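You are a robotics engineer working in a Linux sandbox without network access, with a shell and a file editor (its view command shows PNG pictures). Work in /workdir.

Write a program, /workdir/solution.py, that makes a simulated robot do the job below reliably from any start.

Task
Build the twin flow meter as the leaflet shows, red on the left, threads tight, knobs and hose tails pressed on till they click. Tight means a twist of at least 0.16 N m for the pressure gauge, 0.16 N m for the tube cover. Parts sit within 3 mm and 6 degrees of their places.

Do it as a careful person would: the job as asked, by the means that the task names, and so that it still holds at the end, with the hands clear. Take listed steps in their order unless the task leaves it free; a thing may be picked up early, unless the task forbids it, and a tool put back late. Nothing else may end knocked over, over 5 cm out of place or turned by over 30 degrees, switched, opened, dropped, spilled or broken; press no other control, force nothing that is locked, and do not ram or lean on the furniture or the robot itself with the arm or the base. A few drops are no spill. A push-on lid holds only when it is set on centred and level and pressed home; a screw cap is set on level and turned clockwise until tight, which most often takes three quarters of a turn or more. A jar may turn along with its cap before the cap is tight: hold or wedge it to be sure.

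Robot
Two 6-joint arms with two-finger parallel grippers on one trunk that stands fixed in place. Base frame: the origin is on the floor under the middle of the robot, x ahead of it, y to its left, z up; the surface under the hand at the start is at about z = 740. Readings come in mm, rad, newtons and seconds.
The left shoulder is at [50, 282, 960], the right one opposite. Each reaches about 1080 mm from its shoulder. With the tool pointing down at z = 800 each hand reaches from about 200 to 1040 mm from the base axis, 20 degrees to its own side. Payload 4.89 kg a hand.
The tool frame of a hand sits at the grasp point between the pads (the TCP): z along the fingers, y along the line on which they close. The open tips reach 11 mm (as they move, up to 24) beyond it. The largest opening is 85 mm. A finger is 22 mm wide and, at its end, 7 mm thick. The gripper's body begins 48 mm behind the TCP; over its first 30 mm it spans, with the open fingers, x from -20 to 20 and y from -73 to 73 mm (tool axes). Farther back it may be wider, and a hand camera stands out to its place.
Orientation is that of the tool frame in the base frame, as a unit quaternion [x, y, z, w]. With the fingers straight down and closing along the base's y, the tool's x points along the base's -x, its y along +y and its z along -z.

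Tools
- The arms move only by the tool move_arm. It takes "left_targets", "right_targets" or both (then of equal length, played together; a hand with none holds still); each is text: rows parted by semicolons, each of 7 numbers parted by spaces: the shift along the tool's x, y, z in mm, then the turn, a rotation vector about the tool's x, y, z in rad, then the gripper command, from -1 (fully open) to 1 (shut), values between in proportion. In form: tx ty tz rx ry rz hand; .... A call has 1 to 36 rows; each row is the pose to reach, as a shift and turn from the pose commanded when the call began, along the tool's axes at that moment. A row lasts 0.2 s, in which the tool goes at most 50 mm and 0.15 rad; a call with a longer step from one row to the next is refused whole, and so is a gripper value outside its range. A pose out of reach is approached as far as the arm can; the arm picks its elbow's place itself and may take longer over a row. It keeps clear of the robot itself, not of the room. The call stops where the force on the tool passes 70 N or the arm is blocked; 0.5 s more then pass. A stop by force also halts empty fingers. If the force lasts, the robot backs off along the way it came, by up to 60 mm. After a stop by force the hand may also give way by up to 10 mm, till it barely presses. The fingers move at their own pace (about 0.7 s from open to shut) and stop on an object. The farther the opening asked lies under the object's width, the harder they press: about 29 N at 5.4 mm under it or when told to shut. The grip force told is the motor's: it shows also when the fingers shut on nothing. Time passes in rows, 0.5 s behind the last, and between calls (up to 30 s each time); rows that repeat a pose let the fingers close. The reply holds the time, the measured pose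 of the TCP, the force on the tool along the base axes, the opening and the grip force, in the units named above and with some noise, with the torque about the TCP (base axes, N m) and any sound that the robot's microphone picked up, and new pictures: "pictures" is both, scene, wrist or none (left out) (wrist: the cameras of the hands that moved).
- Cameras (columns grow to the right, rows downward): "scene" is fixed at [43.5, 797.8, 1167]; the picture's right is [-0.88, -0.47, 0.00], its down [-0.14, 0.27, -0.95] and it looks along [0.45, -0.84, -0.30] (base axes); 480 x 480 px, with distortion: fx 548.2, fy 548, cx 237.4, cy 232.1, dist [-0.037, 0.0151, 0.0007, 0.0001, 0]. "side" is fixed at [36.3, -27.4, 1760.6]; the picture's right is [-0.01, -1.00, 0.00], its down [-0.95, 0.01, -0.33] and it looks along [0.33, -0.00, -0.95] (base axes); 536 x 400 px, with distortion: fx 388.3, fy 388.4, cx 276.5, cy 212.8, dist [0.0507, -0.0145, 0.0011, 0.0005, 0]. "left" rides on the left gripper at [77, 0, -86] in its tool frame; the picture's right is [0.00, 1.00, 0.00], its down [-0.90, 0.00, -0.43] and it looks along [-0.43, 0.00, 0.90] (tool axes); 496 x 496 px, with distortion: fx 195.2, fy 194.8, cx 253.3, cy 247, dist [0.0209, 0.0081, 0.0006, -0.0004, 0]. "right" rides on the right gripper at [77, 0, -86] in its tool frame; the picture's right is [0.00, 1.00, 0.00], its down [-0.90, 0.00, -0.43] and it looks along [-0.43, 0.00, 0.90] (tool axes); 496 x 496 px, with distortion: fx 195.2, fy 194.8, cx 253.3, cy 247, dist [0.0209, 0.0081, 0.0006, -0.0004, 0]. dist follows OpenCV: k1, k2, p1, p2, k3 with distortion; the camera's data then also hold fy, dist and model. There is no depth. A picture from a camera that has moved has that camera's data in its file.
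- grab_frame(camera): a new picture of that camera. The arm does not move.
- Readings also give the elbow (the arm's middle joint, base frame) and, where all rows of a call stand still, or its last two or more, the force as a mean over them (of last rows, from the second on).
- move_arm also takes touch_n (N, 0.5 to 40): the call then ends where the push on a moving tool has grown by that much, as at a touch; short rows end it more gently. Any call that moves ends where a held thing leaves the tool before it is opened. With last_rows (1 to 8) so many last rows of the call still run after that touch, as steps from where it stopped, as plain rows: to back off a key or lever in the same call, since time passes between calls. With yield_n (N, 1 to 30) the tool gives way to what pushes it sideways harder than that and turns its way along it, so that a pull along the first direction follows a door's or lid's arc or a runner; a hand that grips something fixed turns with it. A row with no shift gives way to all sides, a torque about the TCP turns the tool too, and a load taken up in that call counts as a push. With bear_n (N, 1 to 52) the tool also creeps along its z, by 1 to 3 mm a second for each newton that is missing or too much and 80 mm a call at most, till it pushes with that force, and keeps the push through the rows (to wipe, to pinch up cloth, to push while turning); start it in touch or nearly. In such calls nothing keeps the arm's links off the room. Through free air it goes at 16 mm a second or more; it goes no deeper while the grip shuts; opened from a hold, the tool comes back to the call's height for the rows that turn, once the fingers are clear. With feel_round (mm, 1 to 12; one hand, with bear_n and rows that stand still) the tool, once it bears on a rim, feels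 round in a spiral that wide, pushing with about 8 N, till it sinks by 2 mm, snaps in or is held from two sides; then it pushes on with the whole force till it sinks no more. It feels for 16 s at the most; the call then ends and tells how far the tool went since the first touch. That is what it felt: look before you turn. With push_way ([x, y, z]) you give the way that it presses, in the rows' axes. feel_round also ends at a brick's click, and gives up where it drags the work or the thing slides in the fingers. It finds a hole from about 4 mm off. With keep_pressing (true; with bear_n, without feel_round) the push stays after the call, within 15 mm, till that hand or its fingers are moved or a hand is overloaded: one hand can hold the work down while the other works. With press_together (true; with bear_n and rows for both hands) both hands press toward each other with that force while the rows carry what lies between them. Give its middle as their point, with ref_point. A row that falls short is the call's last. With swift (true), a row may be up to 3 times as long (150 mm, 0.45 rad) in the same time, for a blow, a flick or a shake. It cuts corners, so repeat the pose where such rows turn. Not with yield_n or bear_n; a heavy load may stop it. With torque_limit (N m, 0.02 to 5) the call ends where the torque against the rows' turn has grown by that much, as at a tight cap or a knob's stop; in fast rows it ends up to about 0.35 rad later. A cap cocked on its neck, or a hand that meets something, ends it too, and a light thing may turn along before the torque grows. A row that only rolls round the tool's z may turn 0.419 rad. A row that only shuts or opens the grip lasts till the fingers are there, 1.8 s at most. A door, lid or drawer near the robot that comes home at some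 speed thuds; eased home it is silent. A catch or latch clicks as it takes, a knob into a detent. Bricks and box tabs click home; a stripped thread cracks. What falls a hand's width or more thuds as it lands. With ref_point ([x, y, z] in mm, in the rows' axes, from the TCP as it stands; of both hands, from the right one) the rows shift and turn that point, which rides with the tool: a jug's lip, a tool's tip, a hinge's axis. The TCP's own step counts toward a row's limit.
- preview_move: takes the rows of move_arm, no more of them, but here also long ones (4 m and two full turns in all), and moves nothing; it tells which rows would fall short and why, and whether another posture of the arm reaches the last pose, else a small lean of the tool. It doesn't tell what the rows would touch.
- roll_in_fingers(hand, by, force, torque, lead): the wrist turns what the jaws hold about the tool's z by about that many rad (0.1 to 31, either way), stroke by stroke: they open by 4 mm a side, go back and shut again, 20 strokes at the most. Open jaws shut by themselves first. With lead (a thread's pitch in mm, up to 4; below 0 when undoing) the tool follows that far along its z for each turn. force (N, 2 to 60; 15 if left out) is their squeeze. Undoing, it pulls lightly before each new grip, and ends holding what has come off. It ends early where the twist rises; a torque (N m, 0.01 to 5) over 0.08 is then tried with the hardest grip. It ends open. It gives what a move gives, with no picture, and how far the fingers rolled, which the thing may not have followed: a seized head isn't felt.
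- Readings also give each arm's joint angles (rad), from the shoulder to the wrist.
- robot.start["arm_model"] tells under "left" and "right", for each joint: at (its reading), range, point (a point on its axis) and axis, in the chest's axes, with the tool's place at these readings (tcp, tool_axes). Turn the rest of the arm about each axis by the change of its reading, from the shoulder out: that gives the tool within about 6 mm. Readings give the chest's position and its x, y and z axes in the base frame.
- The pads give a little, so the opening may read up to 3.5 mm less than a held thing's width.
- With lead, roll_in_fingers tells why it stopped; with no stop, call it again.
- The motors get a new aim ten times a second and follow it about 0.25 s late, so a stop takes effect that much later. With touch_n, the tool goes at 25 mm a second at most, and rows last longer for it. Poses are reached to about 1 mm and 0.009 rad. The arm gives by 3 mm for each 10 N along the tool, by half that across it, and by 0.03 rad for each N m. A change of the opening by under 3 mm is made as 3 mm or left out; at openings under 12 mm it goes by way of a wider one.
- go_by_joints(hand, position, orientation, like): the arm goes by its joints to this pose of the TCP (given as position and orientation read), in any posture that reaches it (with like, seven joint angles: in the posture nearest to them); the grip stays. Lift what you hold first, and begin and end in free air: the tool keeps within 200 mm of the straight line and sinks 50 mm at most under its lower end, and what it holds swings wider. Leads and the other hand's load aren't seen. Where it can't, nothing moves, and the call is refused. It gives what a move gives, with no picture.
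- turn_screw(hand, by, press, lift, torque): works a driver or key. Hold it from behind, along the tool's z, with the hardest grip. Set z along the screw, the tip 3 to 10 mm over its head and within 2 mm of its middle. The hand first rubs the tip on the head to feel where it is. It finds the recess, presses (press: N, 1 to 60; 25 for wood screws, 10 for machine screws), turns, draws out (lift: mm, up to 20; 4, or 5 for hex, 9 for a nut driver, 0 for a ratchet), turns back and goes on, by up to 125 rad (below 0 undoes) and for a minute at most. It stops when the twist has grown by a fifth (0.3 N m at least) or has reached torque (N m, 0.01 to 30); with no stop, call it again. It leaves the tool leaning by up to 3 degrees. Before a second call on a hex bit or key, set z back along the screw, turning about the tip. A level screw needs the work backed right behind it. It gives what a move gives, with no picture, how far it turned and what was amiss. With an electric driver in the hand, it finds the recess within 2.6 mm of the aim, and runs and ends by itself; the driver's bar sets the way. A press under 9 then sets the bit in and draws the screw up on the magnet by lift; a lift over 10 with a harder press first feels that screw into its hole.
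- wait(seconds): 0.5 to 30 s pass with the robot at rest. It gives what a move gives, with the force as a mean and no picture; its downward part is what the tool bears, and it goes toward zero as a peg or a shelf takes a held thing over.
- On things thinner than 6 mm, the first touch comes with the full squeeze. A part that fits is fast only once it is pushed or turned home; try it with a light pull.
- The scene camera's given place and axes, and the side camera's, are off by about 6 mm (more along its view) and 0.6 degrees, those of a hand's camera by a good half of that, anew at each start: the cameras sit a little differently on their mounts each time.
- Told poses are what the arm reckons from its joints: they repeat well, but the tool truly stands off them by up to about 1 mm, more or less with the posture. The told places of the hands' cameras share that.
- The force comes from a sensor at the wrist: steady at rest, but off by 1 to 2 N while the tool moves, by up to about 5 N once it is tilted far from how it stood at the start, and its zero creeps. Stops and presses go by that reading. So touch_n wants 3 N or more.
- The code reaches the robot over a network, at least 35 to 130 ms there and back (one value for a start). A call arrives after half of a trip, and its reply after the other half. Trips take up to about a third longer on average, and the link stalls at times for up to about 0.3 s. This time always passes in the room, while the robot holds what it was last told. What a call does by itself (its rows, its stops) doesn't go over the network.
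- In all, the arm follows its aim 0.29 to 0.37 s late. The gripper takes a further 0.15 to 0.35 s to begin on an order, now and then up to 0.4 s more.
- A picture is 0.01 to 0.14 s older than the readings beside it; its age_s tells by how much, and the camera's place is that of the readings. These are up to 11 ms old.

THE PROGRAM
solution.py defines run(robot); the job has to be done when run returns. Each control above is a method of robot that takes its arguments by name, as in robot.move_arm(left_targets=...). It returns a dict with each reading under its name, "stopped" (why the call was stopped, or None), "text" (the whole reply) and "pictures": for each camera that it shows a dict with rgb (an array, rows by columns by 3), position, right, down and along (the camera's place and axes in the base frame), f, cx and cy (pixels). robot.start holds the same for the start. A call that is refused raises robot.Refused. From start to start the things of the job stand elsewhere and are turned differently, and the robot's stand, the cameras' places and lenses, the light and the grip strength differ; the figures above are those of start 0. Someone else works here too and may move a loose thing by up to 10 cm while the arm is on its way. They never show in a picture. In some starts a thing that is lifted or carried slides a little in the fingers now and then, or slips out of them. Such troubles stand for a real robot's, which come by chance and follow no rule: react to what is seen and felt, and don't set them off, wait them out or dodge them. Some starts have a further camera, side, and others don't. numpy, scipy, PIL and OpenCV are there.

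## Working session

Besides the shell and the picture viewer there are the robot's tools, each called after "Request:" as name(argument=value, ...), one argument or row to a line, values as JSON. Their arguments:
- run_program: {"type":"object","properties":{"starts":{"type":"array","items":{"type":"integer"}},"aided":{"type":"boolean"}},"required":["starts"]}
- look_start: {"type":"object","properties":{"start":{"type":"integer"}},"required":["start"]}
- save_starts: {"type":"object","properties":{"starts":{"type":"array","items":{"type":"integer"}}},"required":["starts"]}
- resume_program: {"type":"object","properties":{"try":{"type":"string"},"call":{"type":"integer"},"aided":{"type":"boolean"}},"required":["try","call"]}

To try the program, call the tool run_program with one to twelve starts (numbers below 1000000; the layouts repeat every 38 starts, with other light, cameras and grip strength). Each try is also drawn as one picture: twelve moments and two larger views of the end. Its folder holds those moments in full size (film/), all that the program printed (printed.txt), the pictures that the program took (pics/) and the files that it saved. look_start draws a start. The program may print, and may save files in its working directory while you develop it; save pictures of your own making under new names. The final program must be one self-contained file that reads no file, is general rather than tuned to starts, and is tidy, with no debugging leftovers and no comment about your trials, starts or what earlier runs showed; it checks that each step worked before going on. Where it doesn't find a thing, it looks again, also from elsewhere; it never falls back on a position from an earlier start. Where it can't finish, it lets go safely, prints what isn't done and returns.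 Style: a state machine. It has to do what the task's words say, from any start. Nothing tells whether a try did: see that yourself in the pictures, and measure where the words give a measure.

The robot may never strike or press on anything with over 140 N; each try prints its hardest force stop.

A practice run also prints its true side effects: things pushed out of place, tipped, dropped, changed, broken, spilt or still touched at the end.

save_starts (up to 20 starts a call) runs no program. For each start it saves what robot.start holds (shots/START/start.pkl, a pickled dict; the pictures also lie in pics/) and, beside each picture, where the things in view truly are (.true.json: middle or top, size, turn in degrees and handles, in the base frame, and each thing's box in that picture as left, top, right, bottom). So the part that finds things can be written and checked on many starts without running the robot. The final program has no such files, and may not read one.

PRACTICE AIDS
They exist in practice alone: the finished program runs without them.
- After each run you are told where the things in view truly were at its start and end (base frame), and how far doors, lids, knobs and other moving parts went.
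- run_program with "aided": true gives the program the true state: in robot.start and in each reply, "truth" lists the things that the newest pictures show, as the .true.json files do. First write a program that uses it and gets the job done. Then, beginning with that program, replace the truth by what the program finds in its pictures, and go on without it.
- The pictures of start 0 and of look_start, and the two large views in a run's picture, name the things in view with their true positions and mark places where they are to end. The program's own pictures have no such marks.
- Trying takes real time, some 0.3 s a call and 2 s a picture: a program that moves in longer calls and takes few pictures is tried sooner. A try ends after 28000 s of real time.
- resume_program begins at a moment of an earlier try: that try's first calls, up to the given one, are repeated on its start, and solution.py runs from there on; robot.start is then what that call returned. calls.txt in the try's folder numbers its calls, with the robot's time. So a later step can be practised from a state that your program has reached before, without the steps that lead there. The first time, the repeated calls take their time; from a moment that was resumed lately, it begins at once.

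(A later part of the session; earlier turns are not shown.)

```bash
cd /workdir && cat src/c_arms.py src/d_views.py
```

```text
# --------------------------------------------------------------------------
# Arms and grippers
# --------------------------------------------------------------------------

FULLY_OPEN = 85.0
ARM_BASE = np.array([60.0, 420.0, 960.0])
UPPER_ARM, FOREARM, WRIST_OFFSET, WRIST_LINK, TOOL_LENGTH = 425.0, 392.0, 134.0, 100.0, 242.0
ROLL_LIMIT = 2.9
BASE_KEEP_OUT = 290.0
PAD_HALF_WIDTH = 11.0
CAMERA_PLACE = np.array([77.0, 0, -86])
BODY_BOXES = [((-40, 40), (-40, 40), (-150, -66)), ((64, 104), (-17, 17), (-118, -80))]


def tip_length(gap):
    """How far the finger tips reach beyond the TCP at this opening."""
    return math.sqrt(57.5 ** 2 - (37 - (85.3 - min(gap, FULLY_OPEN)) / 2) ** 2) - 33


def finger_boxes(gap):
    """Pads and links of both fingers, as x, y and z ranges in the tool frame."""
    half, end = gap / 2, tip_length(gap)
    boxes = [((-PAD_HALF_WIDTH, PAD_HALF_WIDTH), (half, half + 7.5), (end - 37.5, end)),
             ((-8, 8), (half, half + 14), (end - 30, end - 6)),
             ((-13.5, 13.5), (half, half + 16), (end - 45, end - 30)),
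             ((-13.5, 13.5), (half, half + 26), (end - 60, end - 42)),
             ((-20, 20), (half, max(half + 31, 64)), (-95, end - 58))]
    return boxes + [(x, (-y[1], -y[0]), z) for x, y, z in boxes]


@cache
def hand_points(gap):
    """Points on those surfaces of gripper and camera that can meet something, in the tool frame."""
    points = []
    for box in finger_boxes(gap) + BODY_BOXES:
        spacing = 6 if box[2][1] > -25 else 14
        grid = lattice(*(np.linspace(a, b, max(2, round((b - a) / spacing) + 1)) for a, b in box))
        points += [grid[:, :, -1].reshape(-1, 3), grid[[0, -1]][:, [0, -1], :-1].reshape(-1, 3)]
    return np.vstack(points)


@cache
def tip_points(gap):
    points = hand_points(gap)
    return points[points[:, 2] == points[:, 2].max()]


def hand_distance(pose, gap, points):
    local = pose.to_local(points)
    return np.min([box_distance(local, *zip(*box)) for box in finger_boxes(gap) + BODY_BOXES], axis=0)


class Hand:
    """One arm: its newest readings, its camera's calibration and what it holds."""

    def __init__(self, name, side):
        self.name, self.side = name, side
        self.mirror = np.array([1, side, 1])
        self.gap = FULLY_OPEN
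        self.mount = np.zeros(6)
        self.load = None

    def read(self, reply):
        axes = Rotation.from_quat(reply[self.name + "_orientation"]).as_matrix()
        self.pose = self.commanded = Pose(np.array(reply[self.name + "_position"], float), axes)
        self.width = reply[self.name + "_width"]
        self.force = np.array(reply[self.name + "_contact_force"], float)
        self.torque = np.array(reply[self.name + "_wrist_torque"], float)

    def wrist(self, place, z):
        """Wrist centre from the arm's base, pitch axis and wrist axis, mirrored onto the left arm."""
        centre = (place - TOOL_LENGTH * z) * self.mirror - ARM_BASE
        pan = -math.atan2(centre[1], centre[0]) - math.asin(min(1, WRIST_OFFSET / norm(centre[:2])))
        pitch_axis = np.array([math.sin(pan), math.cos(pan), 0])
        return centre, pitch_axis, unit(np.cross(z * self.mirror, pitch_axis))

    def roll(self, pose):
        """The last joint's angle at this pose."""
        wrist_axis = self.wrist(pose.place, pose.axes[:, 2])[2]
        x, z = pose.axes[:, 0] * self.mirror, pose.axes[:, 2] * self.mirror
        return math.atan2(x @ np.cross(z, wrist_axis), -x @ wrist_axis)

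    def rolled(self, place, z, roll):
        """The pose at this place and direction with the last joint at that angle."""
        wrist_axis = self.wrist(place, z)[2]
        x = math.sin(roll) * np.cross(z * self.mirror, wrist_axis) - math.cos(roll) * wrist_axis
        return Pose(place, frame(z, x * self.mirror))

    def wrist_points(self, pose):
        """Middles of the three wrist housings in the base frame."""
        centre, pitch_axis, wrist_axis = self.wrist(pose.place, pose.axes[:, 2])
        second = centre - WRIST_LINK * wrist_axis
        return (np.array([centre, second, second + WRIST_OFFSET * pitch_axis]) + ARM_BASE) * self.mirror

    def turn_in_store(self):
        """How far the last joint can still turn clockwise."""
        return self.roll(self.pose) * self.side + ROLL_LIMIT

    def reaches(self, pose):
        centre, pitch_axis, wrist_axis = self.wrist(pose.place, pose.axes[:, 2])
        span = norm(centre - WRIST_LINK * wrist_axis + WRIST_OFFSET * pitch_axis)
        nearest = min(norm(centre[:2]), norm((pose.place * self.mirror - ARM_BASE)[:2]))
        return (nearest > BASE_KEEP_OUT and 170 < span < UPPER_ARM + FOREARM - 25
                and abs(pose.axes[:, 2] * self.mirror @ pitch_axis) < 0.95 and abs(self.roll(pose)) < ROLL_LIMIT)

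    def line(self, start, goal, step, twist):
        """Poses from start to goal, at most step and twist apart, with the last joint turning evenly."""
        rolls = self.roll(start), self.roll(goal)
        count = max(1, math.ceil(norm(goal.place - start.place) / step))
        while True:
            poses = [self.rolled(start.place + t * (goal.place - start.place),
                                 unit(start.axes[:, 2] + t * (goal.axes[:, 2] - start.axes[:, 2])),
                                 rolls[0] + t * (rolls[1] - rolls[0])) for t in np.linspace(0, 1, count + 1)]
            turns = Rotation.from_matrix([pose.axes for pose in poses])
            largest = (turns[:-1].inv() * turns[1:]).magnitude().max()
            if largest <= twist:
                return poses[1:]
            count = max(count + 1, math.ceil(count * largest / twist))

    def rows(self, path):
        """The text for move_arm of a path of poses and openings."""
        rows, last = [], np.zeros(3)
        for pose, gap in path:
            twist = Rotation.from_matrix(self.commanded.axes.T @ pose.axes).as_rotvec()
            last = twist + unit(twist) * math.tau * round((last - twist) @ unit(twist) / math.tau)
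            numbers = [*self.commanded.to_local(pose.place), *last, np.clip(1 - 2 * gap / FULLY_OPEN, -1, 1)]
            rows.append(" ".join(f"{number:.4f}" for number in numbers))
        return ";".join(rows)

    def holds_top(self):
        """Whether the load is held from its top, so that it can be stood up."""
        return self.load.axis[2] < -0.7

    def hang(self, axes):
        """How far gripper, camera and load hang under the TCP at this orientation."""
        lowest = (hand_points(round(self.width)) @ axes[2]).min()
        if self.load:
            ends = self.load.foot + np.outer([0, self.load.kind.length], self.load.axis)
            lowest = min(lowest, (ends @ axes[2]).min() - self.load.kind.radius * norm((axes @ self.load.axis)[:2]))
        return -lowest


class Arms:
    """Moves the two hands and takes their pictures."""

    def __init__(self, robot):
        self.robot = robot
        self.left, self.right = self.hands = Hand("left", 1), Hand("right", -1)
        self.clicks = 0
        self.read(robot.start)

    def read(self, reply):
        self.reply = reply
        self.clicks += sum(line.startswith("heard") and ("snap" in line or "click" in line)
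                           for line in reply.get("text", "").splitlines())
        for hand in self.hands:
            hand.read(reply)

    def other(self, hand):
        return self.right if hand is self.left else self.left

    def play(self, paths, **options):
        """Runs paths of poses and openings; tells whether a stop that was asked for ended them."""
        length = max(map(len, paths.values()))
        paths = {hand: path + path[-1:] * (length - len(path)) for hand, path in paths.items()}
        for first in range(0, length, 36):
            pieces = {hand: path[first:first + 36] for hand, path in paths.items()}
            targets = {hand.name + "_targets": hand.rows(piece) for hand, piece in pieces.items()}
            try:
                self.read(self.robot.move_arm(**targets, **options))
            except self.robot.Refused as refusal:
                raise Trouble(f"a move was refused: {refusal}")
            stopped = self.reply["stopped"]
            for hand, piece in pieces.items():
                goal, hand.gap = piece[-1]
                held_back = norm(hand.force) > 6 and 1.2 < norm(goal.place - hand.pose.place) < 12
                if held_back and not stopped and "bear_n" not in options:
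                    hand.commanded = goal
            if "out of reach" in self.reply["text"]:
                raise Trouble("a pose was out of reach")
            if stopped and "left the tool" in stopped:
                raise Lost("the part slipped out of the fingers")
            if stopped and {"touch_n", "torque_limit", "feel_round"} & set(options):
                return True
            if stopped:
                raise Trouble(stopped)
        return False

    def glide(self, hand, goal, gap=None, step=45, twist=0.14, **options):
        """A straight move of one hand at an easy pace."""
        gap = hand.gap if gap is None else gap
        return self.play({hand: [(pose, gap) for pose in hand.line(hand.pose, goal, step, twist)]}, **options)

    def swing(self, hand, goal, gap):
        """A swift straight move of an empty hand, for when it has to turn a long way."""
        self.play({hand: [(pose, gap) for pose in hand.line(hand.pose, goal, 50, 0.4) + [goal]]}, swift=True)

    def grip(self, hand, gap):
        self.play({hand: [(hand.pose, gap)]})

    def twist(self, hand, angle, lead=0, **options):
        """Turns the tool clockwise about its own axis, going forward by the lead for each rad."""
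        angles = np.linspace(0, angle, math.ceil(abs(angle) / 0.41) + 1)[1:]
        poses = [Pose(hand.pose.backed(-lead * angle).place, hand.pose.axes @ turn(UP * angle)) for angle in angles]
        return self.play({hand: [(pose, hand.gap) for pose in poses]}, **options)

    def route(self, hand, goal, floor, gap=None):
        """A path that rises till all of the hand is above the floor, crosses over, and comes down on the goal."""
        def lifted(pose):
            return pose.shifted(UP * max(0, floor + hand.hang(pose.axes) - pose.place[2]))

        start, end = lifted(hand.pose), lifted(goal)
        poses = [lifted(pose) for pose in hand.line(start, end, 95, 0.38)]
        if end.place[2] > goal.place[2] + 1:
            poses += [end] + hand.line(end, goal, 60, 0.38)
        path = [(pose, hand.gap if gap is None else gap) for pose in poses + [goal]]
        if start.place[2] > hand.pose.place[2] + 1:
            path = [(pose, hand.gap) for pose in hand.line(hand.pose, start, 60, 0.38) + [start]] + path
        return path

    def travel(self, routes):
        """Runs routes swiftly; of two hands, the second waits till the first is out of its way."""
        if len(routes) == 2:
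            (_, leading), (follower, path) = routes.items()
            for _ in leading:
                pairs = zip(leading + leading[-1:] * len(path), path + path[-1:] * len(leading))
                if min(norm((a.place - b.place)[:2]) for (a, _), (b, _) in pairs) > 260:
                    break
                path = [(follower.pose, follower.gap)] + path
            routes = {**routes, follower: path}
        self.play(routes, swift=True)

    def falls_short(self, hand, path):
        """Asks the robot whether it could follow a path."""
        every = math.ceil(len(path) / 36)
        try:
            reply = self.robot.preview_move(**{hand.name + "_targets": hand.rows(path[::-every][::-1])})
        except self.robot.Refused:
            return True
        return "fall short" in reply["text"]

    def wait(self, seconds):
        self.read(self.robot.wait(seconds=seconds))

    def look(self, hand):
        return View(hand, self.robot.grab_frame(camera=hand.name)["pictures"][hand.name])


# --------------------------------------------------------------------------
# Pictures
# --------------------------------------------------------------------------

# Ranges of hue (degrees), saturation and value, after white balance.
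COLOURS = {
    "red": ((-14, 12), (0.45, 2), (0.08, 2)),
    "green": ((118, 158), (0.39, 2), (0.10, 2)),
    "brass": ((35, 58), (0.42, 2), (0.10, 2)),
    "bronze": ((27, 36), (0.33, 0.60), (0.15, 2)),
    "dark": ((-99, 399), (-1, 0.26), (-1, 0.33)),
    "white": ((-99, 399), (-1, 0.14), (0.50, 2)),
    "clear": ((-99, 399), (-1, 2), (-1, 2)),
    "blue mat": ((208, 234), (0.24, 0.55), (0.15, 2)),
    "green mat": ((128, 165), (0.14, 0.33), (0.18, 2)),
    "yellow mat": ((40, 49), (0.42, 0.63), (0.40, 2)),
    "table": ((-99, 399), (-1, 0.11), (0.33, 2)),
}
COLOUR_SOFTNESS = (4, 0.08, 0.06)
MATS = ("blue mat", "green mat", "yellow mat")
USEFUL_ROWS = 376        # below these, a hand camera sees only its gripper


def sample(image, pixels, interpolation=cv2.INTER_LINEAR):
    """The image's values at any array of pixel positions; zero outside of it."""
    flat = pixels.reshape(-1, 2).astype(np.float32)
    values = cv2.remap(image, np.resize(flat, (len(flat) // 512 + 1, 512, 2)), None, interpolation)
    return np.float32(values.reshape(-1, *image.shape[2:])[:len(flat)]).reshape(pixels.shape[:-1] + image.shape[2:])


class View:
    """A white-balanced picture of a hand camera, with the calibrated pose of that camera."""

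    def __init__(self, hand, picture):
        self.hand = hand
        self.focal = np.array([picture["f"], picture["fy"]], np.float32)
        self.middle = np.array([picture["cx"], picture["cy"]], np.float32)
        self.distortion = [float(k) for k in picture["dist"][:4]]
        axes = np.column_stack([picture[name] for name in ("right", "down", "along")])
        self.told = Pose(np.array(picture["position"], float), Rotation.from_matrix(axes).as_matrix())
        self.correct(hand.mount)
        rgb = np.float32(picture["rgb"][:USEFUL_ROWS])
        self.unhidden = np.zeros(rgb.shape[:2], np.uint8)
        self.unhidden[4:-6, 4:-4] = 1
        for box in finger_boxes(hand.width):
            outline = self.project(hand.pose.to_base(lattice(*box).reshape(-1, 3)))
            cv2.fillConvexPoly(self.unhidden, cv2.convexHull(outline.round().astype(np.int32)), 0)
        self.image = self.balanced(rgb)
        self.maps = {}

    def balanced(self, rgb):
        pale = rgb[::3, ::3][self.unhidden[::3, ::3] > 0]
        pale = pale[(pale.max(1) < 250) & (pale.min(1) > 70)]
        cast = np.ones(3, np.float32)
        for tolerance in (0.25, 0.12):
            even = pale / cast
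            grey = pale[np.ptp(even, axis=1) < tolerance * even.max(1)]
            if len(grey) > 200:
                cast = np.median(grey / grey.mean(1, keepdims=True), axis=0)
        return cv2.convertScaleAbs(rgb / cast)

    def correct(self, mount):
        """Applies the mount's error: a shift in mm and a turn in hundredths of a rad."""
        self.place = self.told.to_base(mount[:3])
        self.axes = self.told.axes @ turn(mount[3:] / 100)

    def project(self, points):
        local = (points - self.place.astype(points.dtype)) @ self.axes.astype(points.dtype)
        depth = np.maximum(local[..., 2], 1)
        x, y = np.clip(local[..., 0] / depth, -2, 2), np.clip(local[..., 1] / depth, -2, 2)
        k1, k2, p1, p2 = self.distortion
        r2 = x * x + y * y
        gain = 1 + r2 * (k1 + k2 * r2) + 2 * (p1 * y + p2 * x)
        return np.stack([x * gain + p2 * r2, y * gain + p1 * r2], -1) * self.focal + self.middle

    def shows(self, points):
        return sample(self.unhidden, self.project(points), cv2.INTER_NEAREST) > 0

    def colour(self, name, pixels):
        """How well each of these pixels has that colour, from 0 to 1."""
        if name not in self.maps:
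            hsv = cv2.cvtColor(cv2.GaussianBlur(np.float32(self.image), (0, 0), 0.6) / 255, cv2.COLOR_RGB2HSV)
            hsv[..., 0] = (hsv[..., 0] + 60) % 360 - 60
            fit = 255
            for channel, (low, high), softness in zip(cv2.split(hsv), COLOURS[name], COLOUR_SOFTNESS):
                fit = fit * np.clip(np.minimum(channel - low, high - channel) / softness + 1, 0, 1)
            self.maps[name] = cv2.convertScaleAbs(fit)
        return sample(self.maps[name], pixels) / 255


def colour_shares(views, grid, names, nearness):
    """For each colour and each place of a grid, the share of views that show it there; near views count most."""
    grid = np.float32(grid)
    shares, total = dict.fromkeys(names, 0), 1e-6
    for view in views:
        pixels = view.project(grid)
        weight = sample(view.unhidden, pixels, cv2.INTER_NEAREST) * (200 / norm(grid - np.float32(view.place))) ** nearness
        total += weight
        for name in shares:
            shares[name] += weight * view.colour(name, pixels)
    return {name: share / total for name, share in shares.items()}


class Outline(NamedTuple):
    """Points on edges as one view sees them, their outward normals, and how much each counts."""
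    points: np.ndarray
    normals: np.ndarray
    weights: np.ndarray
    colours: tuple = ()


def find_edges(view, outline, reach):
    """Searches across each outline point; gives the edges' pixels, their normals and weights."""
    pixels = view.project(outline.points)
    along = unit(view.project(outline.points + 0.1 * unit(np.cross(outline.normals, outline.points - view.place))) - pixels)
    across = along[:, ::-1] * [1, -1]
    across *= np.sign(np.sum(across * (view.project(outline.points + outline.normals) - pixels), 1))[:, None]
    steps = np.arange(-reach - 1, reach + 1.01, 0.5)
    line = pixels[:, None] + steps[:, None] * across[:, None]
    colours = sum(sample(view.image, line + k * along[:, None], cv2.INTER_CUBIC) for k in (-0.7, 0, 0.7)) / 3
    slope = norm(colours[:, 2:] - colours[:, :-2])
    before, here, after = slope[:, :-2], slope[:, 1:-1], slope[:, 2:]
    peaks = np.where((here >= before) & (here >= after), here * np.exp(-0.7 * (steps[2:-2] / reach) ** 2), 0)
    for name, which in outline.colours:
        inside, outside = (view.colour(name, line[which, 2:-2] + k * across[which, None]) for k in (-1.5, 1.5))
        peaks[which] *= 0.15 + 0.85 * inside * (1 - 0.8 * outside * (name != "clear"))
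    best = np.arange(len(pixels)), peaks.argmax(1)
    bend = np.minimum(before[best] - 2 * here[best] + after[best], -1e-6)
    shift = steps[2:-2][best[1]] + np.clip(0.25 * (before[best] - after[best]) / bend, -0.5, 0.5)
    return pixels + shift[:, None] * across, across, outline.weights * np.clip(peaks[best] / 10 - 0.25, 0, 1)


class Fit(NamedTuple):
    state: np.ndarray
    quality: float


def fit_edges(views, outline_of, start, spread, reaches):
    """Adjusts a state till its outlines lie on edges; gives it and the share of points that do.

    The spread tells how far each number of the state may be expected to lie from its start.
    """
    start, spread = np.array(start, float), np.array(spread, float)
    state = start

    def misses(trial):
        return np.concatenate([np.sum((view.project(outline_of(trial, view).points) - pixels) * across, 1)
                               for view, (pixels, across, _) in zip(views, edges)])

    for reach in reaches:
        edges = [find_edges(view, outline_of(state, view), reach) for view in views]
        weights = np.concatenate([weight for _, _, weight in edges])
        miss = misses(state)
        slopes = np.column_stack([(misses(state + 0.01 * way) - miss) / 0.01 for way in np.eye(len(state))])
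        step = np.zeros(len(state))
        for _ in range(5):
            robust = weights / (1 + ((miss + slopes @ step) / (0.25 * reach)) ** 2)
            normal = slopes.T @ (slopes * robust[:, None]) + np.diag(spread ** -2)
            step = -np.linalg.solve(normal, slopes.T @ (robust * miss) + (state - start) / spread ** 2)
        state = state + step
    expected = sum(outline_of(state, view).weights.sum() for view in views)
    return Fit(state, weights @ np.exp(-misses(state) ** 2) / max(expected, 8))


# --------------------------------------------------------------------------
# Finding the block
# --------------------------------------------------------------------------

def rectangle_edges(x, y, count):
    shares = np.linspace(0.12, 0.88, count)
    points = [(np.interp(t, (0, 1), x), side, 0) for side in y for t in shares]
    points += [(side, np.interp(t, (0, 1), y), 0) for side in x for t in shares]
    return np.array(points), np.repeat([[0, -1, 0], [0, 1, 0], [-1, 0, 0], [1, 0, 0]], count, 0)


FACE_POINTS, FACE_NORMALS = map(np.vstack, zip(
    rectangle_edges((-46.8, 46.8), (-104.2, 104.2), 12),
    rectangle_edges((-42, -16), (10, 22), 4),
    rectangle_edges((-42, -16), (-22, -10), 4)))


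def block_pose(state):
    """The block's state is the middle of its top and its turn in hundredths of a rad."""
    return Pose(state[:3], turn(UP * state[3] / 100))


def block_state(pose):
    return np.array([*pose.place, 100 * math.atan2(pose.axes[1, 0], pose.axes[0, 0])])


def block_outline(state, view):
    """The edges of the block's top and of the red and green patches on it."""
    if len(state) > 4:
        view.correct(state[4:])
    pose = block_pose(state)
    points = pose.to_base(FACE_POINTS)
    return Outline(points, FACE_NORMALS @ pose.axes.T, view.shows(points) * 1.0)


def search_block(view, height):
    """Looks for a red and a green patch side by side; gives the best block state and its quality."""
    grid = lattice(np.arange(100, 750), np.arange(-500, 500), [height])[:, :, 0]
    pixels = view.project(np.float32(grid))
    patches = []
    for name in ("red", "green"):
        _, _, stats, middles = cv2.connectedComponentsWithStats(np.uint8(view.colour(name, pixels) > 0.5))
        sized = (stats[:, cv2.CC_STAT_AREA] > 100) & (stats[:, cv2.CC_STAT_AREA] < 520)
        patches.append([grid[0, 0] + (row, column, 0) for column, row in middles[sized]])
    fits = [Fit(np.zeros(4), 0)]
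    for red, green in itertools.product(*patches):
        if abs(norm(red - green) - 32) < 7:
            ahead = np.cross(unit(red - green), UP)
            start = [*((red + green) / 2 + 29 * ahead), 100 * math.atan2(ahead[1], ahead[0])]
            fits.append(fit_edges([view], block_outline, start, (8, 8, 8, 10), (8, 6, 4, 3, 2, 1.5)))
    return max(fits, key=lambda fit: fit.quality)


def guess_mount(hand, views, height):
    """From views with the camera on opposite sides of the block, tells the camera's shift from the block's place."""
    seen = np.array([search_block(view, height).state for view in views])
    rows = [np.hstack([np.eye(3), -view.axes]) for view in views] + [np.eye(3, 6, 3) / 5]
    answer = np.linalg.lstsq(np.vstack(rows), [*seen[:, :3].ravel(), 0, 0, 0])[0]
    hand.mount = hand.mount + [*answer[3:], 0, 0, 0]
    return np.array([*answer[:3], seen[:, 3].mean()])


def calibrate(hand, views, block, height_spread):
    """Fits the camera's mount and the block to several views of one hand; gives the block and the quality."""
    spread = (20, 20, height_spread, 10, 4, 4, 7, 0.8, 0.8, 0.8)
    start = np.array([*block, *hand.mount])
    state, quality = fit_edges(views, block_outline, start, spread, (9, 7, 5, 3, 2, 1.5, 1.5))
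    hand.mount = state[4:]
    for view in views:
        view.correct(hand.mount)
    return Fit(state[:4], quality)
```

```bash
cd /workdir && cat src/e_parts.py src/f_bench.py
```

```text
# --------------------------------------------------------------------------
# Finding the parts
# --------------------------------------------------------------------------

# Clear plastic draws what is behind it toward a grey; in judging that, brightness counts less than colour.
CLEAR_TINT = np.float32([125, 135, 138])
SUBDUED = np.float32(np.eye(3) - 0.6 / 3)


def silhouette(kind, foot, axis, eye):
    """Outline points of one or many poses of a part, their outward normals, and how much of each is seen.

    A point lies on a flank (end 0, flare to either side) or on the rounded rim at the low or high end
    (end -1 or 1), where the spread places it along the rim and a flare turns it into the corner.
    """
    height, radius, rounding, end, spread, flare = kind.template
    along = np.sum((eye - foot) * axis, -1, keepdims=True)
    toward = eye - foot - along * axis
    off_axis = np.maximum(norm(toward), 1)[..., None]
    basis = np.stack([axis, toward / off_axis, np.cross(axis, toward / off_axis)], -2)
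    rise = along - height
    reach = np.hypot(rise, off_axis)
    sideways = spread * abs(rise) / reach + flare
    perspective = (abs(flare) * radius / np.maximum(off_axis, radius))
    normals = unit(np.stack([end * off_axis / reach, perspective - end * rise / reach, sideways], -1))
    points = unit(normals * np.float32([0, 1, 1])) * (radius - rounding)[:, None] + normals * rounding[:, None]
    points[..., 0] += height
    low, high, widest = kind.widest[:3]
    exit_height = height + (np.sqrt(np.maximum(widest ** 2 - points[..., 2] ** 2, 0)) - points[..., 1]) * rise / off_axis
    behind = (radius < widest) & (np.maximum(height, exit_height) > low + 0.5) & (np.minimum(height, exit_height) < high - 0.5)
    behind |= (off_axis < radius) & (end * rise <= 0)
    behind |= (height < kind.sunk) & (axis[..., 2:] > 0.95)
    lengths = np.where(end == 0, off_axis / reach, np.hypot(1, spread * rise / reach) / np.hypot(1, spread))
    return foot[..., None, :] + points @ basis, normals @ basis, ~behind * lengths


def part_outline(part, view):
    points, normals, seen = silhouette(part.kind, part.foot, part.axis, view.place)
    return Outline(points, normals, seen * view.shows(points), part.kind.colours)


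def likeness(kind, feet, axes, views, margin):
    """For many poses: the evidence along their outlines, and its mean from 0 to 1.

    An outline is borne out where the right colour lies just inside of it and another just outside.
    """
    totals, counts = np.zeros((2, len(kind.colours), len(feet)))
    for view in views:
        points, normals, seen = silhouette(kind, np.float32(feet), np.float32(axes), np.float32(view.place))
        step = np.float32(margin * norm(feet[0] - view.place) / view.focal[0])
        inner = view.project(points - normals * np.minimum(step, 0.7 * kind.template[1])[:, None])
        outer = view.project(points + normals * step)
        seen = seen * sample(view.unhidden, outer, cv2.INTER_NEAREST)
        around = sample(view.image, outer)
        change = sample(view.image, inner) - around
        for index, (name, which) in enumerate(kind.colours):
            if name == "clear":
                veil, shift = (CLEAR_TINT - around[:, which]) @ SUBDUED, change[:, which] @ SUBDUED
                along = np.sum(shift * unit(veil), -1)
                stray = norm(shift - np.clip(along, 0, 0.7 * norm(veil))[..., None] * unit(veil))
                fit = np.clip(along / (2 + 0.2 * norm(veil)), 0, 1) / (1 + (stray / 15) ** 2)
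            else:
                inside, outside = (view.colour(name, pixels[:, which]) for pixels in (inner, outer))
                fit = inside * np.minimum(norm(change[:, which]) / 45, 1) * (1 - 0.6 * outside)
            totals[index] += np.sum(fit * seen[:, which], 1)
            counts[index] += seen[:, which].sum(1)
    marker = [name for name, _ in kind.colours].index(kind.marker.colour)
    quality = np.sqrt(totals.sum(0) / (counts.sum(0) + 3) * totals[marker] / (counts[marker] + 3))
    return (quality - 0.2) * counts.sum(0) ** 0.3, quality


def nearest_views(views, point, count):
    return sorted((view for view in views if view.shows(point)), key=lambda view: norm(view.place - point))[:count]


RESTING_AXES = np.array([UP] * 4 + [heading(degrees) for degrees in range(0, 360, 12)] +
                        [unit(heading(degrees) + 1.4 * UP) for degrees in range(0, 360, 30)])


def search_pose(kind, spot, views, floor, axes=RESTING_AXES):
    """Finds the pose most like the pictures, with the marker piece near a spot and the lowest point on the floor.

    Each axis starts a line of ever finer guesses, and the worse lines are dropped on the way.
    The floor is a range of heights.
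    """
    random = np.random.default_rng(0)
    marker = kind.marker_height
    rims = np.array([(height - marker, piece.radius) for piece in kind.pieces for height in piece[:2]])
    spots = np.resize(spot, axes.shape)
    for lines, scale in ((24, 1), (14, 0.8), (8, 0.6), (5, 0.45), (4, 0.35), (3, 0.25), (2, 0.17), (1, 0.1)):
        count = len(axes)
        jitter = random.normal(0, 1, (2, count, 1 + 200 // (count + 2), 3))
        jitter[:, :, 0] = 0
        spots = (spots[:, None] + 4 * scale * jitter[0]).reshape(-1, 3)
        axes = unit(axes[:, None] + min(scale, 0.4) * 8 / kind.length * jitter[1]).reshape(-1, 3)
        under = np.min(np.column_stack([axes[:, 2], -norm(axes[:, :2])]) @ rims.T, 1)
        spots[:, 2] = np.clip(spots[:, 2] + under, *floor) - under
        evidence, quality = likeness(kind, spots - marker * axes, axes, views, 1.2 + 1.8 * scale)
        unsteady = np.clip(5 * np.minimum(abs(axes[:, 2]), norm(axes[:, :2])) - 1, 0, 1)
        evidence *= 1 - np.where((axes[:, 2] > 0) & (kind.most_lean > 30), 0.03, 0.25) * unsteady
        best = evidence.reshape(count, -1).argmax(1) + np.arange(count) * jitter.shape[2]
        best = best[np.argsort(-evidence[best])[:lines]]
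        spots, axes = spots[best], axes[best]
        if quality.max() < 0.3 - 0.12 * scale:
            break
    return Part(kind, spots[0] - marker * axes[0], axes[0], quality[best[0]])


def fit_part(part, views, shift=(3, 3, 3), tilt=(15, 15), reaches=(3, 2, 1.5, 1.5)):
    """Fits a part to edges; it may shift by some mm, and tilt upward and sideways by some hundredths of a rad."""
    ways = upright_frame(part.axis)[:, :2]

    def posed(state):
        axis = unit(part.axis + ways @ state[3:] / 100)
        return Part(part.kind, part.middle + state[:3] - axis * part.kind.length / 2, axis)

    state, _ = fit_edges(views, lambda state, view: part_outline(posed(state), view), np.zeros(5), (*shift, *tilt), reaches)
    fitted = posed(state)
    fitted.quality = quality_of(fitted, views)
    return fitted


def quality_of(part, views):
    return likeness(part.kind, part.foot[None], part.axis[None], views, 1.4)[1][0]


def bore_sign(knob, views):
    """Above zero if the knob's foot shows the dark bore, below zero if it shows a plain face."""
    ring = 7.5 * np.array([heading(degrees) for degrees in range(0, 360, 30)]) @ upright_frame(knob.axis).T
    middle = knob.foot + np.vstack([0.25 * ring, np.zeros(3)])
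    total = 0
    for view in views:
        facing = unit(knob.foot - view.place) @ knob.axis
        if facing > 0.25 and view.shows(knob.foot):
            inner, outer = (sample(view.image, view.project(points)).max(1) for points in (middle, knob.foot + ring))
            total += (0.8 - np.mean(inner) / np.median(outer)) * (facing * 200 / norm(knob.foot - view.place)) ** 2
    return total


def right_way_up(part, views):
    """Tells a knob's foot from its top, which the outline does not."""
    if part.kind in (RED_KNOB, GREEN_KNOB):
        return max((part, part.flipped()), key=lambda sense: bore_sign(sense, views))
    return part


def chamfer_sign(part, view):
    return 1


def seated_height(step, block, view):
    """How high a view shows the step's part to stand in its seat; None if it is not there."""
    kind = step.kind
    if step.fastening is Fastening.DROP:
        top = block.to_base((step.x, step.y, step.home + kind.length) + lattice((-2, 0, 2), (-2, 0, 2), [0]))
        return step.home if view.colour(kind.widest.colour, view.project(top)).mean() > 0.3 else None
    heights = np.arange(step.home - 3, step.entered + 4, 0.5)
    feet = block.to_base([(step.x, step.y, height) for height in heights])
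    qualities = likeness(kind, feet, np.resize(UP, feet.shape), [view], 1.2)[1]
    return heights[qualities.argmax()] if qualities.max() > 0.8 * kind.least_quality else None


def blobs(grid, share, radius, allowed):
    """The places of a grid where a colour's share forms a blob of that radius, the clearest first."""
    size = 0.6 * radius / norm(grid[1, 0, 0] - grid[0, 0, 0])
    heat = ndimage.gaussian_filter(share, (size, size, 1))
    heat = (heat - 0.7 * ndimage.gaussian_filter(heat, (2 * size, 2 * size, 0))) * allowed
    flat = heat.max(2)
    while flat.max() > 0.02:
        row, column = map(int, np.unravel_index(flat.argmax(), flat.shape))
        yield grid[row, column, heat[row, column].argmax()]
        cv2.circle(flat, (column, row), round(3 + size), 0, -1)


# --------------------------------------------------------------------------
# The bench
# --------------------------------------------------------------------------

# The bench's frame has its origin in the middle of the blue mat's top, with x away from the robot.
TABLE_BOX = ((-160, -900, -60), (330, 900, -MAT_HEIGHT))
MAT_BOXES = [((-125, low, -MAT_HEIGHT), (125, high, 0)) for low, high in ((-205, 205), (230, 700), (-700, -230))]
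HOLDERS = {kind: [(x, y, 16, radius) for y in ys] for kind, x, ys, radius in (
    (GAUGE, 85, [0], 9), (TAIL, 20, [143, -143], 8.5), (TUBE, 88, [110, -110], 12.5), (COVER, 80, [175, -175], 13))}
LEAFLET_FOOT, LEAFLET_NORMAL = np.array([135.5, 0, -MAT_HEIGHT]), unit(np.array([-265.0, 0, 193]))
TALLEST_NEIGHBOUR = 105.0
ROBOT_PLATE = ((-300, -600, 0), (155, 600, 830))


def find_mat(views, block):
    """The bench's frame, from the blue mat as the nearest views show it."""
    grid = np.float32(block.place + lattice(np.arange(-250, 350), np.arange(-400, 400), [-BLOCK_HEIGHT])[:, :, 0])
    blue = np.uint8(colour_shares(views, grid, ["blue mat"], 8)["blue mat"] > 0.6)
    contours, _ = cv2.findContours(cv2.morphologyEx(blue, cv2.MORPH_OPEN, np.ones((9, 9))),
                                   cv2.RETR_EXTERNAL, cv2.CHAIN_APPROX_SIMPLE)
    for (column, row), size, degrees in map(cv2.minAreaRect, contours):
        if norm(np.sort(size) - (249, 409)) < 15:
            return Pose(grid[0, 0] + (row, column, 0), turn(-UP * math.radians((degrees + 45) % 90 - 45)))
    raise Trouble("the blue mat is not to be seen")


class Bench:
    """What stands where: block, mats, holders, the neighbours' things, and the loose and the mounted parts."""

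    def __init__(self, block, mat):
        self.block, self.mat = block, mat
        self.loose, self.mounted = [], []
        self.cells = mat.to_base(lattice(np.arange(-123, 124, 3), np.arange(-468, 469, 3), [0])[:, :, 0])
        self.clutter = np.zeros(self.cells.shape[:2], np.float32)

    def parts(self):
        return self.loose + [part.carried_to(self.block) for part in self.mounted]

    def without(self, part):
        bench = copy.copy(self)
        bench.loose = [other for other in self.loose if other is not part]
        return bench

    def transit_floor(self):
        """The height above which hands and loads pass over everything."""
        return 20 + max([self.mat.place[2] + TALLEST_NEIGHBOUR] + [part.extent()[1] for part in self.parts()])

    def support(self, points):
        """The height of the table, mat or block under each point."""
        heights = self.mat.place[2] - MAT_HEIGHT
        for pose, boxes in ((self.mat, MAT_BOXES), (self.block, BLOCK_BOXES[:1])):
            local = pose.to_local(points)[..., :2]
            for low, high in boxes:
                heights = np.where(np.all((local > low[:2]) & (local < high[:2]), -1), pose.place[2] + high[2], heights)
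        return heights

    def floor_range(self, spot, kind):
        """The heights between which the lowest point of a part at this spot can lie."""
        offsets = np.linspace(-1, 1, 7) * (kind.length / 2 + 3)
        heights = self.support(spot + lattice(offsets, offsets, [0]))
        heights = heights[heights <= max(spot[2], heights.min())]
        return heights.min() - 1, heights.max() + 5

    def solids(self, near, reach=190):
        """Distance functions of all that comes within reach of a point."""
        def in_frame(pose, distance, *shape):
            return lambda points: distance(pose.to_local(points), *shape)

        solids = [partial(box_distance, low=ROBOT_PLATE[0], high=ROBOT_PLATE[1])]
        solids += [in_frame(self.mat, lambda local: (local - LEAFLET_FOOT) @ LEAFLET_NORMAL)]
        for pose, boxes, posts in ((self.mat, [TABLE_BOX] + MAT_BOXES, sum(HOLDERS.values(), [])),
                                   (self.block, BLOCK_BOXES, FITTINGS)):
            solids += [in_frame(pose, box_distance, *box) for box in boxes]
            solids += [in_frame(pose, cylinder_distance, np.array([x, y, 0]), UP, height, radius)
                       for x, y, height, radius in posts]
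        solids += [part.distance for part in self.parts()]
        return [solid for solid in solids if solid(near) < reach]

    def intrusion(self, points):
        """How deep the points dip, all told, into what seems to stand on the neighbouring mats."""
        local = self.mat.to_local(points)
        heights = sample(self.clutter, ((local - self.mat.to_local(self.cells[0, 0])) / 3)[..., 1::-1])
        return np.sum(np.clip(heights - local[..., 2], 0, 15) * (heights > 0))

    def bare_pixels(self, view):
        """Where a view shows the smooth, plain colour of a neighbouring mat."""
        image = np.log(cv2.GaussianBlur(np.float32(view.image), (0, 0), 1.0) + 15)
        tint = image - image.mean(2, keepdims=True)
        cells = self.cells[::3, ::3]
        pixels = view.project(cells[view.shows(cells)])
        plain = np.zeros(image.shape[:2], bool)
        for name in MATS if len(pixels) else ():
            examples = sample(tint, pixels)[view.colour(name, pixels) > 0.3]
            if len(examples) > 10:
                plain |= norm(tint - np.median(examples, 0)) < 0.13
        smooth = norm(cv2.morphologyEx(image, cv2.MORPH_GRADIENT, np.ones((3, 3)))) < 0.14
        return np.float32(plain & smooth & (view.image.max(2) > 45))

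    def map_clutter(self, views):
        """Estimates heights on the neighbouring mats: a place is free if bare mat is seen through it."""
        beside = abs(self.mat.to_local(self.cells)[..., 1]) > 233
        levels = np.arange(2, TALLEST_NEIGHBOUR, 4)
        grid = np.float32(self.cells[beside][:, None] + np.outer(levels, UP))
        free, weight, count = np.zeros((3, *grid.shape[:2]))
        for view in views:
            eye, pixels = np.float32(view.place), view.project(grid)
            behind = self.mat.to_local(eye + (grid - eye) * (eye[2] - self.mat.place[2]) / (eye - grid)[..., 2:])
            on_mat = (abs(behind[..., 0]) < 122) & (abs(abs(behind[..., 1]) - 217.5) > 16)
            seen = on_mat * sample(view.unhidden, pixels, cv2.INTER_NEAREST) / norm(grid - eye) ** 2
            free += seen * sample(self.bare_pixels(view), pixels)
            weight += seen
            count += seen > 0
        gain = np.cumsum((0.45 * np.exp(-levels / 60) - free / (weight + 1e-12)) * np.minimum(count / 3, 1) - 0.03, 1)
        heights = np.zeros_like(self.clutter)
        heights[beside] = (levels[gain.argmax(1)] + 2) * (gain.max(1) > 0.3)
        for part in self.loose:
            heights[np.min([part.distance(self.cells + UP * level) for level in (0, 10, 20)], 0) < 9] = 0
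        heights = cv2.morphologyEx(heights, cv2.MORPH_CLOSE, np.ones((5, 5)))
        self.clutter = cv2.GaussianBlur(cv2.dilate(heights, np.ones((5, 5))), (0, 0), 1.0)

    def settled(self, part, views):
        """A part that all but stands or lies on something flat is taken to do just that, if the pictures allow."""
        kind, level = part.kind, self.support(part.at(np.linspace(0.2, 0.8, 3) * part.kind.length))
        if part.lean < 17:
            axis = UP
        elif abs(part.lean - 90) < 17 and np.ptp(level) == 0:
            axis = unit(part.axis * [1, 1, 0])
        else:
            return part
        flat = Part(kind, part.middle - axis * kind.length / 2, axis)
        floors = self.support(flat.points() * 0.7 + flat.middle * 0.3)
        drops = np.array([floors.min(), floors.max()]) + self.holder_lift(flat) - flat.extent()[0]
        flat.foot = flat.foot + UP * drops[abs(drops).argmin()]
        flat = fit_part(flat, views, (3, 3, 0.05), (0.05, 0.05 if flat.lean < 45 else 15))
        close = norm(flat.middle - part.middle) < 3.5 and degrees_between(flat.axis, part.axis) < 2 + 260 / kind.length
        return flat if close or flat.quality > part.quality - 0.1 else part

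    def in_holder(self, part):
        place = self.mat.to_local(part.foot)[:2]
        return part.lean < 8 and any(math.dist(place, holder[:2]) < 6 for holder in HOLDERS.get(part.kind, ()))

    def holder_lift(self, part):
        return {GAUGE: 4, TAIL: 2}.get(part.kind, 0) * self.in_holder(part)

    def taken(self, point):
        """Whether the point lies in the block, over its coloured patches, or in a part that is known."""
        return (block_distance(self.block, point) < 2 or any(part.distance(point) < 1 for part in self.parts())
                or box_distance(self.block.to_local(point), (-46, -26, 0), (-12, 26, 30)) < 0)

    def credit(self, part):
        """By how much a sighting passes; parts are often in their holders, seldom far off or on the block."""
        x, y, _ = self.mat.to_local(part.middle)
        if not -165 < x < 126 or self.taken(part.middle):
            return -1
        on_block = part.extent()[0] > self.block.place[2] - 25
        return (part.quality - part.kind.least_quality
                + 0.15 * self.in_holder(part) - 0.3 * on_block - 0.0012 * max(abs(y) - 215, 0))

    def convincing(self, sightings):
        """The sightings that pass, the best first, and none twice."""
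        kept = []
        for part in sorted(sightings, key=self.credit, reverse=True):
            if self.credit(part) > 0 and all(other.distance(part.at(part.kind.marker_height)) > 1
                                             and other.distance(part.middle) > 1 for other in kept):
                kept.append(part)
        return kept

    def find_parts(self, views, wanted):
        """Looks for a part of each wanted kind, the large ones first; it looks on while one is in doubt."""
        grid = self.mat.to_base(lattice(np.arange(-168, 130, 3), np.arange(-399, 400, 3), np.arange(-7, 54, 3)))
        shares = colour_shares(views, grid, {kind.marker.colour for kind in wanted}, 4)
        rise = grid[..., 2] - self.support(grid)
        self.loose = []
        for kind in sorted(dict.fromkeys(wanted), key=lambda kind: -kind.radius):
            in_holders = [self.mat.to_base((x, y, kind.marker_height + 1)) for x, y, _, _ in HOLDERS.get(kind, ())]
            spots = blobs(grid, shares[kind.marker.colour], kind.marker.radius,
                          (rise > 1) & (rise < kind.marker_height + kind.radius + 15))
            count, sightings = wanted.count(kind), []
            for index, spot in enumerate(itertools.chain(in_holders, itertools.islice(spots, 150))):
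                if index > 14 and sum(self.credit(part) > 0.17 for part in sightings) >= count:
                    break
                near = nearest_views(views, spot, 6)
                if len(near) > 1 and not self.taken(spot):
                    part = search_pose(kind, spot, near, self.floor_range(spot, kind))
                    if part.quality > 0.8 * kind.least_quality:
                        sightings = self.convincing(sightings + [fit_part(part, near)])
            self.loose += [self.refined(part, nearest_views(views, part.middle, 6), views)
                           for part in sightings[:count]]

    def refined(self, part, views, seen_in):
        part = right_way_up(self.settled(part, views), views)
        part.seen_in = seen_in
        return part

    def look_closer(self, part, fresh):
        """Puts a better fit in place of a loose part, from fresh views of one hand and its earlier ones."""
        kind = part.kind
        views = fresh + nearest_views([view for view in part.seen_in if view.hand is fresh[0].hand], part.middle, 3)
        rival = search_pose(kind, part.at(kind.marker_height), views, self.floor_range(part.middle, kind))
        own, rival = (self.refined(fit_part(guess, views), views, part.seen_in) for guess in (part, rival))
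        best = rival if rival.quality > own.quality + 0.06 else own
        if min(quality_of(best, fresh) / 0.8, quality_of(best, fresh[-1:]) / 0.5) < kind.least_quality:
            raise Lost(f"the {kind.name} is not where it was")
        self.loose[self.loose.index(part)] = best
        return best
```

```bash
cd /workdir && cat src/g_grasps.py
```

```text
# --------------------------------------------------------------------------
# Choosing grasps and placements
# --------------------------------------------------------------------------

MOST_TILT = 47.0
OTHER_ARM_POSTS = np.array([[60.0, 420.0], [50.0, 282.0]])


class Purpose(Enum):
    SEAT = auto()
    PASS_ON = auto()
    MOVE = auto()


class Grasp(NamedTuple):
    cost: float
    pose: Pose
    width: float         # of the part between the pads
    gap: float           # opening on the way in
    standoff: float      # length of the straight way in
    purpose: Purpose
    part: Part = None


def variants(cost, tips, axes, width, standoff, purpose):
    """One way to hold a part, with the camera to either side and with a wide or a narrow opening."""
    place = tips - axes[:, 2] * tip_length(width)
    return [Grasp(cost + extra + 5 * (purpose is Purpose.PASS_ON and side > 0), Pose(place, axes * [side, side, 1]),
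                  width, width + play, standoff, purpose)
            for side in (1, -1) for play, extra in ((10, 0), (6, 4))]


def side_depths(kind):
    """How far the tips may go past the axis of a lying part, each with its cost."""
    deepest = min(kind.radius - 2, kind.radius / 2 + 0.6)
    return [(deepest, 0), (0.65 * deepest, 6)]


def flank_grasps(kind, pitch):
    """Ways to hold a part by its flanks, in its own frame, with the tool at so many degrees to its axis."""
    z = -turn(LEFT * math.radians(pitch)) @ UP
    axes = np.column_stack([np.cross(LEFT, z), LEFT, z])
    balance = kind.marker_height if kind is TAIL else kind.length / 2
    ways = []
    if pitch <= kind.most_lean:
        middle = (kind.end_grip + kind.length) / 2
        ways += [(0.4 * pitch + 1.5 * less + abs(aside),
                  UP * middle + z * (middle - kind.end_grip - less) + axes[:, 0] * aside, Purpose.SEAT)
                 for less in (0, 1.5, 3) for aside in ((0, 4, -4) if kind.radius < 15 else (0,))]
    if pitch == 90:
        ways += [(15 + 2 * rank + extra, UP * height + z * depth, Purpose.PASS_ON)
                 for rank, height in enumerate(kind.side_grips) for depth, extra in side_depths(kind)]
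    if pitch >= 40:
        corner = PAD_HALF_WIDTH * np.sign(90 - pitch) * axes[:, 0]
        ways += [(45 + extra, UP * (balance + shift) - AHEAD * depth - corner, Purpose.MOVE)
                 for shift in np.arange(-4, 4.5) * (1 + kind.length / 20) for depth, extra in side_depths(kind)]
    heights, surface = np.arange(0.5, kind.length), Part(kind, np.zeros(3), UP).points()
    for cost, tips, purpose in ways:
        x, _, beyond = Pose(tips, axes).to_local(np.outer(heights, UP)).T
        radii = kind.radii(heights) * (abs(x) < PAD_HALF_WIDTH) * (beyond < 0)
        touched = heights[radii > max(radii.max() - 2, 0)]
        if len(touched) >= 5:
            if purpose is Purpose.MOVE:
                cost += 0.5 * abs(touched.mean() - balance) + max(10 - len(touched), 0)
            standoff = 22 + min(max((tips - surface) @ z), 2 * kind.radius)
            yield from variants(cost, tips, axes, 2 * radii.max(), standoff, purpose)


def end_grasps(kind, skew, tilt):
    """Ways to hold a short part by its two ends, in its own frame; a tilted pad fits into a narrow gap."""
    axes = turn(AHEAD * skew) @ turn(UP * tilt) @ frame(-AHEAD, LEFT)
    corner = PAD_HALF_WIDTH * np.sign(tilt) * axes[:, 0]
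    depth = kind.radius - 2.5 if tilt else side_depths(kind)[0][0]
    for aside in (0, 2, -2) if kind.length < 60 else ():
        tips = UP * kind.length / 2 - AHEAD * depth + LEFT * aside + corner
        ends = Pose(tips, axes).to_local(np.outer([0, kind.length], UP))
        if abs(ends[:, 0]).max() < PAD_HALF_WIDTH - 1 and ends[:, 2].max() < -1:
            yield from variants(60 + 2 * abs(aside) + 20 * abs(skew), tips, axes,
                                kind.length + 5 * abs(skew), 22 + 2 * kind.radius, Purpose.MOVE)


@cache
def local_grasps(kind):
    """All ways to hold a part in its own frame, in groups of one direction of approach."""
    groups = [flank_grasps(kind, pitch) for pitch in (0, 10, 20, 30, 40, 50, 60, 75, 90, 105, 120, 135)]
    groups += [end_grasps(kind, skew, tilt) for skew in (0, 0.15, -0.15) for tilt in (0, 0.6, -0.6)]
    return [group for group in map(list, groups) if group]


def grasps(part):
    """All ways to hold a part with the tool not too far from upright, in the base frame."""
    senses = [part, part.flipped()] if part.kind.symmetric else [part]
    for sense, degrees in itertools.product(senses, range(0, 360, 15)):
        own = Pose(sense.foot, upright_frame(sense.axis) @ turn(UP * math.radians(degrees)))
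        for group in local_grasps(part.kind):
            tilt = degrees_between(own.axes @ group[0].pose.axes[:, 2], -UP)
            for grasp in group if tilt <= MOST_TILT else ():
                yield grasp._replace(cost=grasp.cost + 0.15 * tilt + 0.002 * tilt ** 2, part=sense,
                                     pose=Pose(own.to_base(grasp.pose.place), own.axes @ grasp.pose.axes))


def cheapest_first(costs, surcharge):
    """Yields indices and totals in the order of cost plus surcharge, working out as few surcharges as it can."""
    queue = [(cost, index, False) for index, cost in enumerate(costs) if cost < math.inf]
    heapq.heapify(queue)
    while queue:
        cost, index, final = heapq.heappop(queue)
        if final:
            yield index, cost
        elif (extra := surcharge(index)) < math.inf:
            heapq.heappush(queue, (cost + extra, index, True))


def crowding(solids, points):
    """For sets of points, a cost that grows as they near the solids, and has no bound where they would touch."""
    gaps = np.maximum([solid(points).min(-1) for solid in solids], 0)
    return np.where(gaps.min(0) > 0.5, np.sum(40 * np.exp(-gaps / 1.2) + 6 * np.exp(-gaps / 6), 0), math.inf)


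def arm_strain(hand, pose):
    """A cost for turning to a pose and for nearing the arm's limits; without bound beyond them."""
    outliers = np.vstack([pose.to_base([(90, 0, -100), (0, 0, -100)]), hand.wrist_points(pose)])
    room = norm((outliers * -hand.mirror * [-1, 1, -1])[:, None, :2] - OTHER_ARM_POSTS).min()
    if room < 105 or not hand.reaches(pose):
        return math.inf
    roll = hand.roll(pose)
    return abs(roll - hand.roll(hand.pose)) + 8 * max(abs(roll) - 2.3, 0) + 0.3 * max(140 - room, 0)


def ranked_grasps(bench, hand, part):
    """Yields the grasps of a part that are free for a hand, the best first, with their full costs."""
    options, solids = list(grasps(part)), bench.solids(part.middle)
    tips = np.array([grasp.pose.to_base(tip_points(round(grasp.gap))) for grasp in options])
    at_tips = crowding(bench.solids(part.middle, 40 + part.kind.length / 2), tips)

    def surcharge(index):
        grasp = options[index]
        strain = max(arm_strain(hand, grasp.pose.backed(distance)) for distance in (0, grasp.standoff))
        if strain == math.inf:
            return strain
        points = grasp.pose.to_base(hand_points(round(grasp.gap)))
        sweep = np.vstack([points - grasp.pose.axes[:, 2] * distance for distance in (0, 12, grasp.standoff)])
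        return strain + max(crowding(solids, sweep) - at_tips[index], 0) + 5 * math.sqrt(bench.intrusion(points))

    for index, cost in cheapest_first([grasp.cost for grasp in options] + at_tips, surcharge):
        yield options[index]._replace(cost=cost)


def peering_poses(bench, hand, point):
    """Yields free poses that bring the camera close over a point, the closest first."""
    solids, points, poses = bench.solids(point), hand_points(0), []
    for degrees, tilt in itertools.product(range(0, 360, 20), (0.3, 0)):
        axes = downward(degrees) @ turn(-LEFT * tilt)
        place = point - axes @ CAMERA_PLACE
        poses += [Pose(np.array([*place[:2], point[2] + height + tip_length(0)]), axes) for height in (12, 30, 50)]

    def surcharge(index):
        surface = poses[index].to_base(points)
        return arm_strain(hand, poses[index]) + 4 * crowding(solids, surface - 5 * UP) + 50 * bench.intrusion(surface)

    heights = [pose.to_base(CAMERA_PLACE)[2] - point[2] for pose in poses]
    for index, cost in cheapest_first(heights, surcharge):
        if cost < 200:
            yield poses[index]


def placement(load, foot, axes):
    """The tool's pose that brings its load to a foot and to axes; their x is toward where the tool then points."""
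    toward = UP if abs(load.axis[2]) < 0.9 else AHEAD
    tool = axes @ frame(load.axis, toward).T
    return Pose(foot - tool @ load.foot, tool)


def ranked_placements(bench, hand, targets):
    """Yields the tool's poses for targets of cost, foot and axes that are free for a hand, the best first."""
    def surcharge(index):
        pose = placement(hand.load, *targets[index][1:])
        strain = arm_strain(hand, pose)
        if strain == math.inf:
            return strain
        return strain + crowding(bench.solids(pose.place), pose.to_base(hand_points(round(hand.width + 8))) + 3 * UP)

    for index, _ in cheapest_first([cost for cost, _, _ in targets], surcharge):
        yield placement(hand.load, *targets[index][1:])


def free_spots(bench, kind, upright, origin):
    """Targets for putting a part down on the blue mat; those with room around them, away from its origin, cost least."""
    places = bench.mat.to_base(lattice(np.arange(-100, 101, 10), np.arange(-185, 186, 10), [0]).reshape(-1, 3))
    solids = [solid for solid in bench.solids(bench.mat.place, 400) if solid(places + UP * 3).max() > 25]
    targets = []
    for degrees in range(0, 360, 30):
        axes = frame(UP, heading(degrees)) if upright else frame(heading(degrees), -UP)
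        feet = places if upright else places + UP * kind.radius - axes[:, 2] * kind.length / 2
        spine = feet[:, None] + np.outer(np.linspace(3, kind.length - 3, 5), axes[:, 2])
        room = np.min([solid(spine).min(1) for solid in solids], axis=0) - kind.radius
        margin = (np.array([125, 205]) - abs(bench.mat.to_local(spine)[..., :2])).min((1, 2))
        costs = (1.5 * np.maximum(35 - room, 0) + 1.5 * np.maximum(35 - margin, 0)
                 + 0.2 * np.maximum(130 - norm(places - origin), 0))
        targets += [(cost, foot, axes) for cost, foot in zip(costs[room > 5], feet[room > 5])]
    return targets
```

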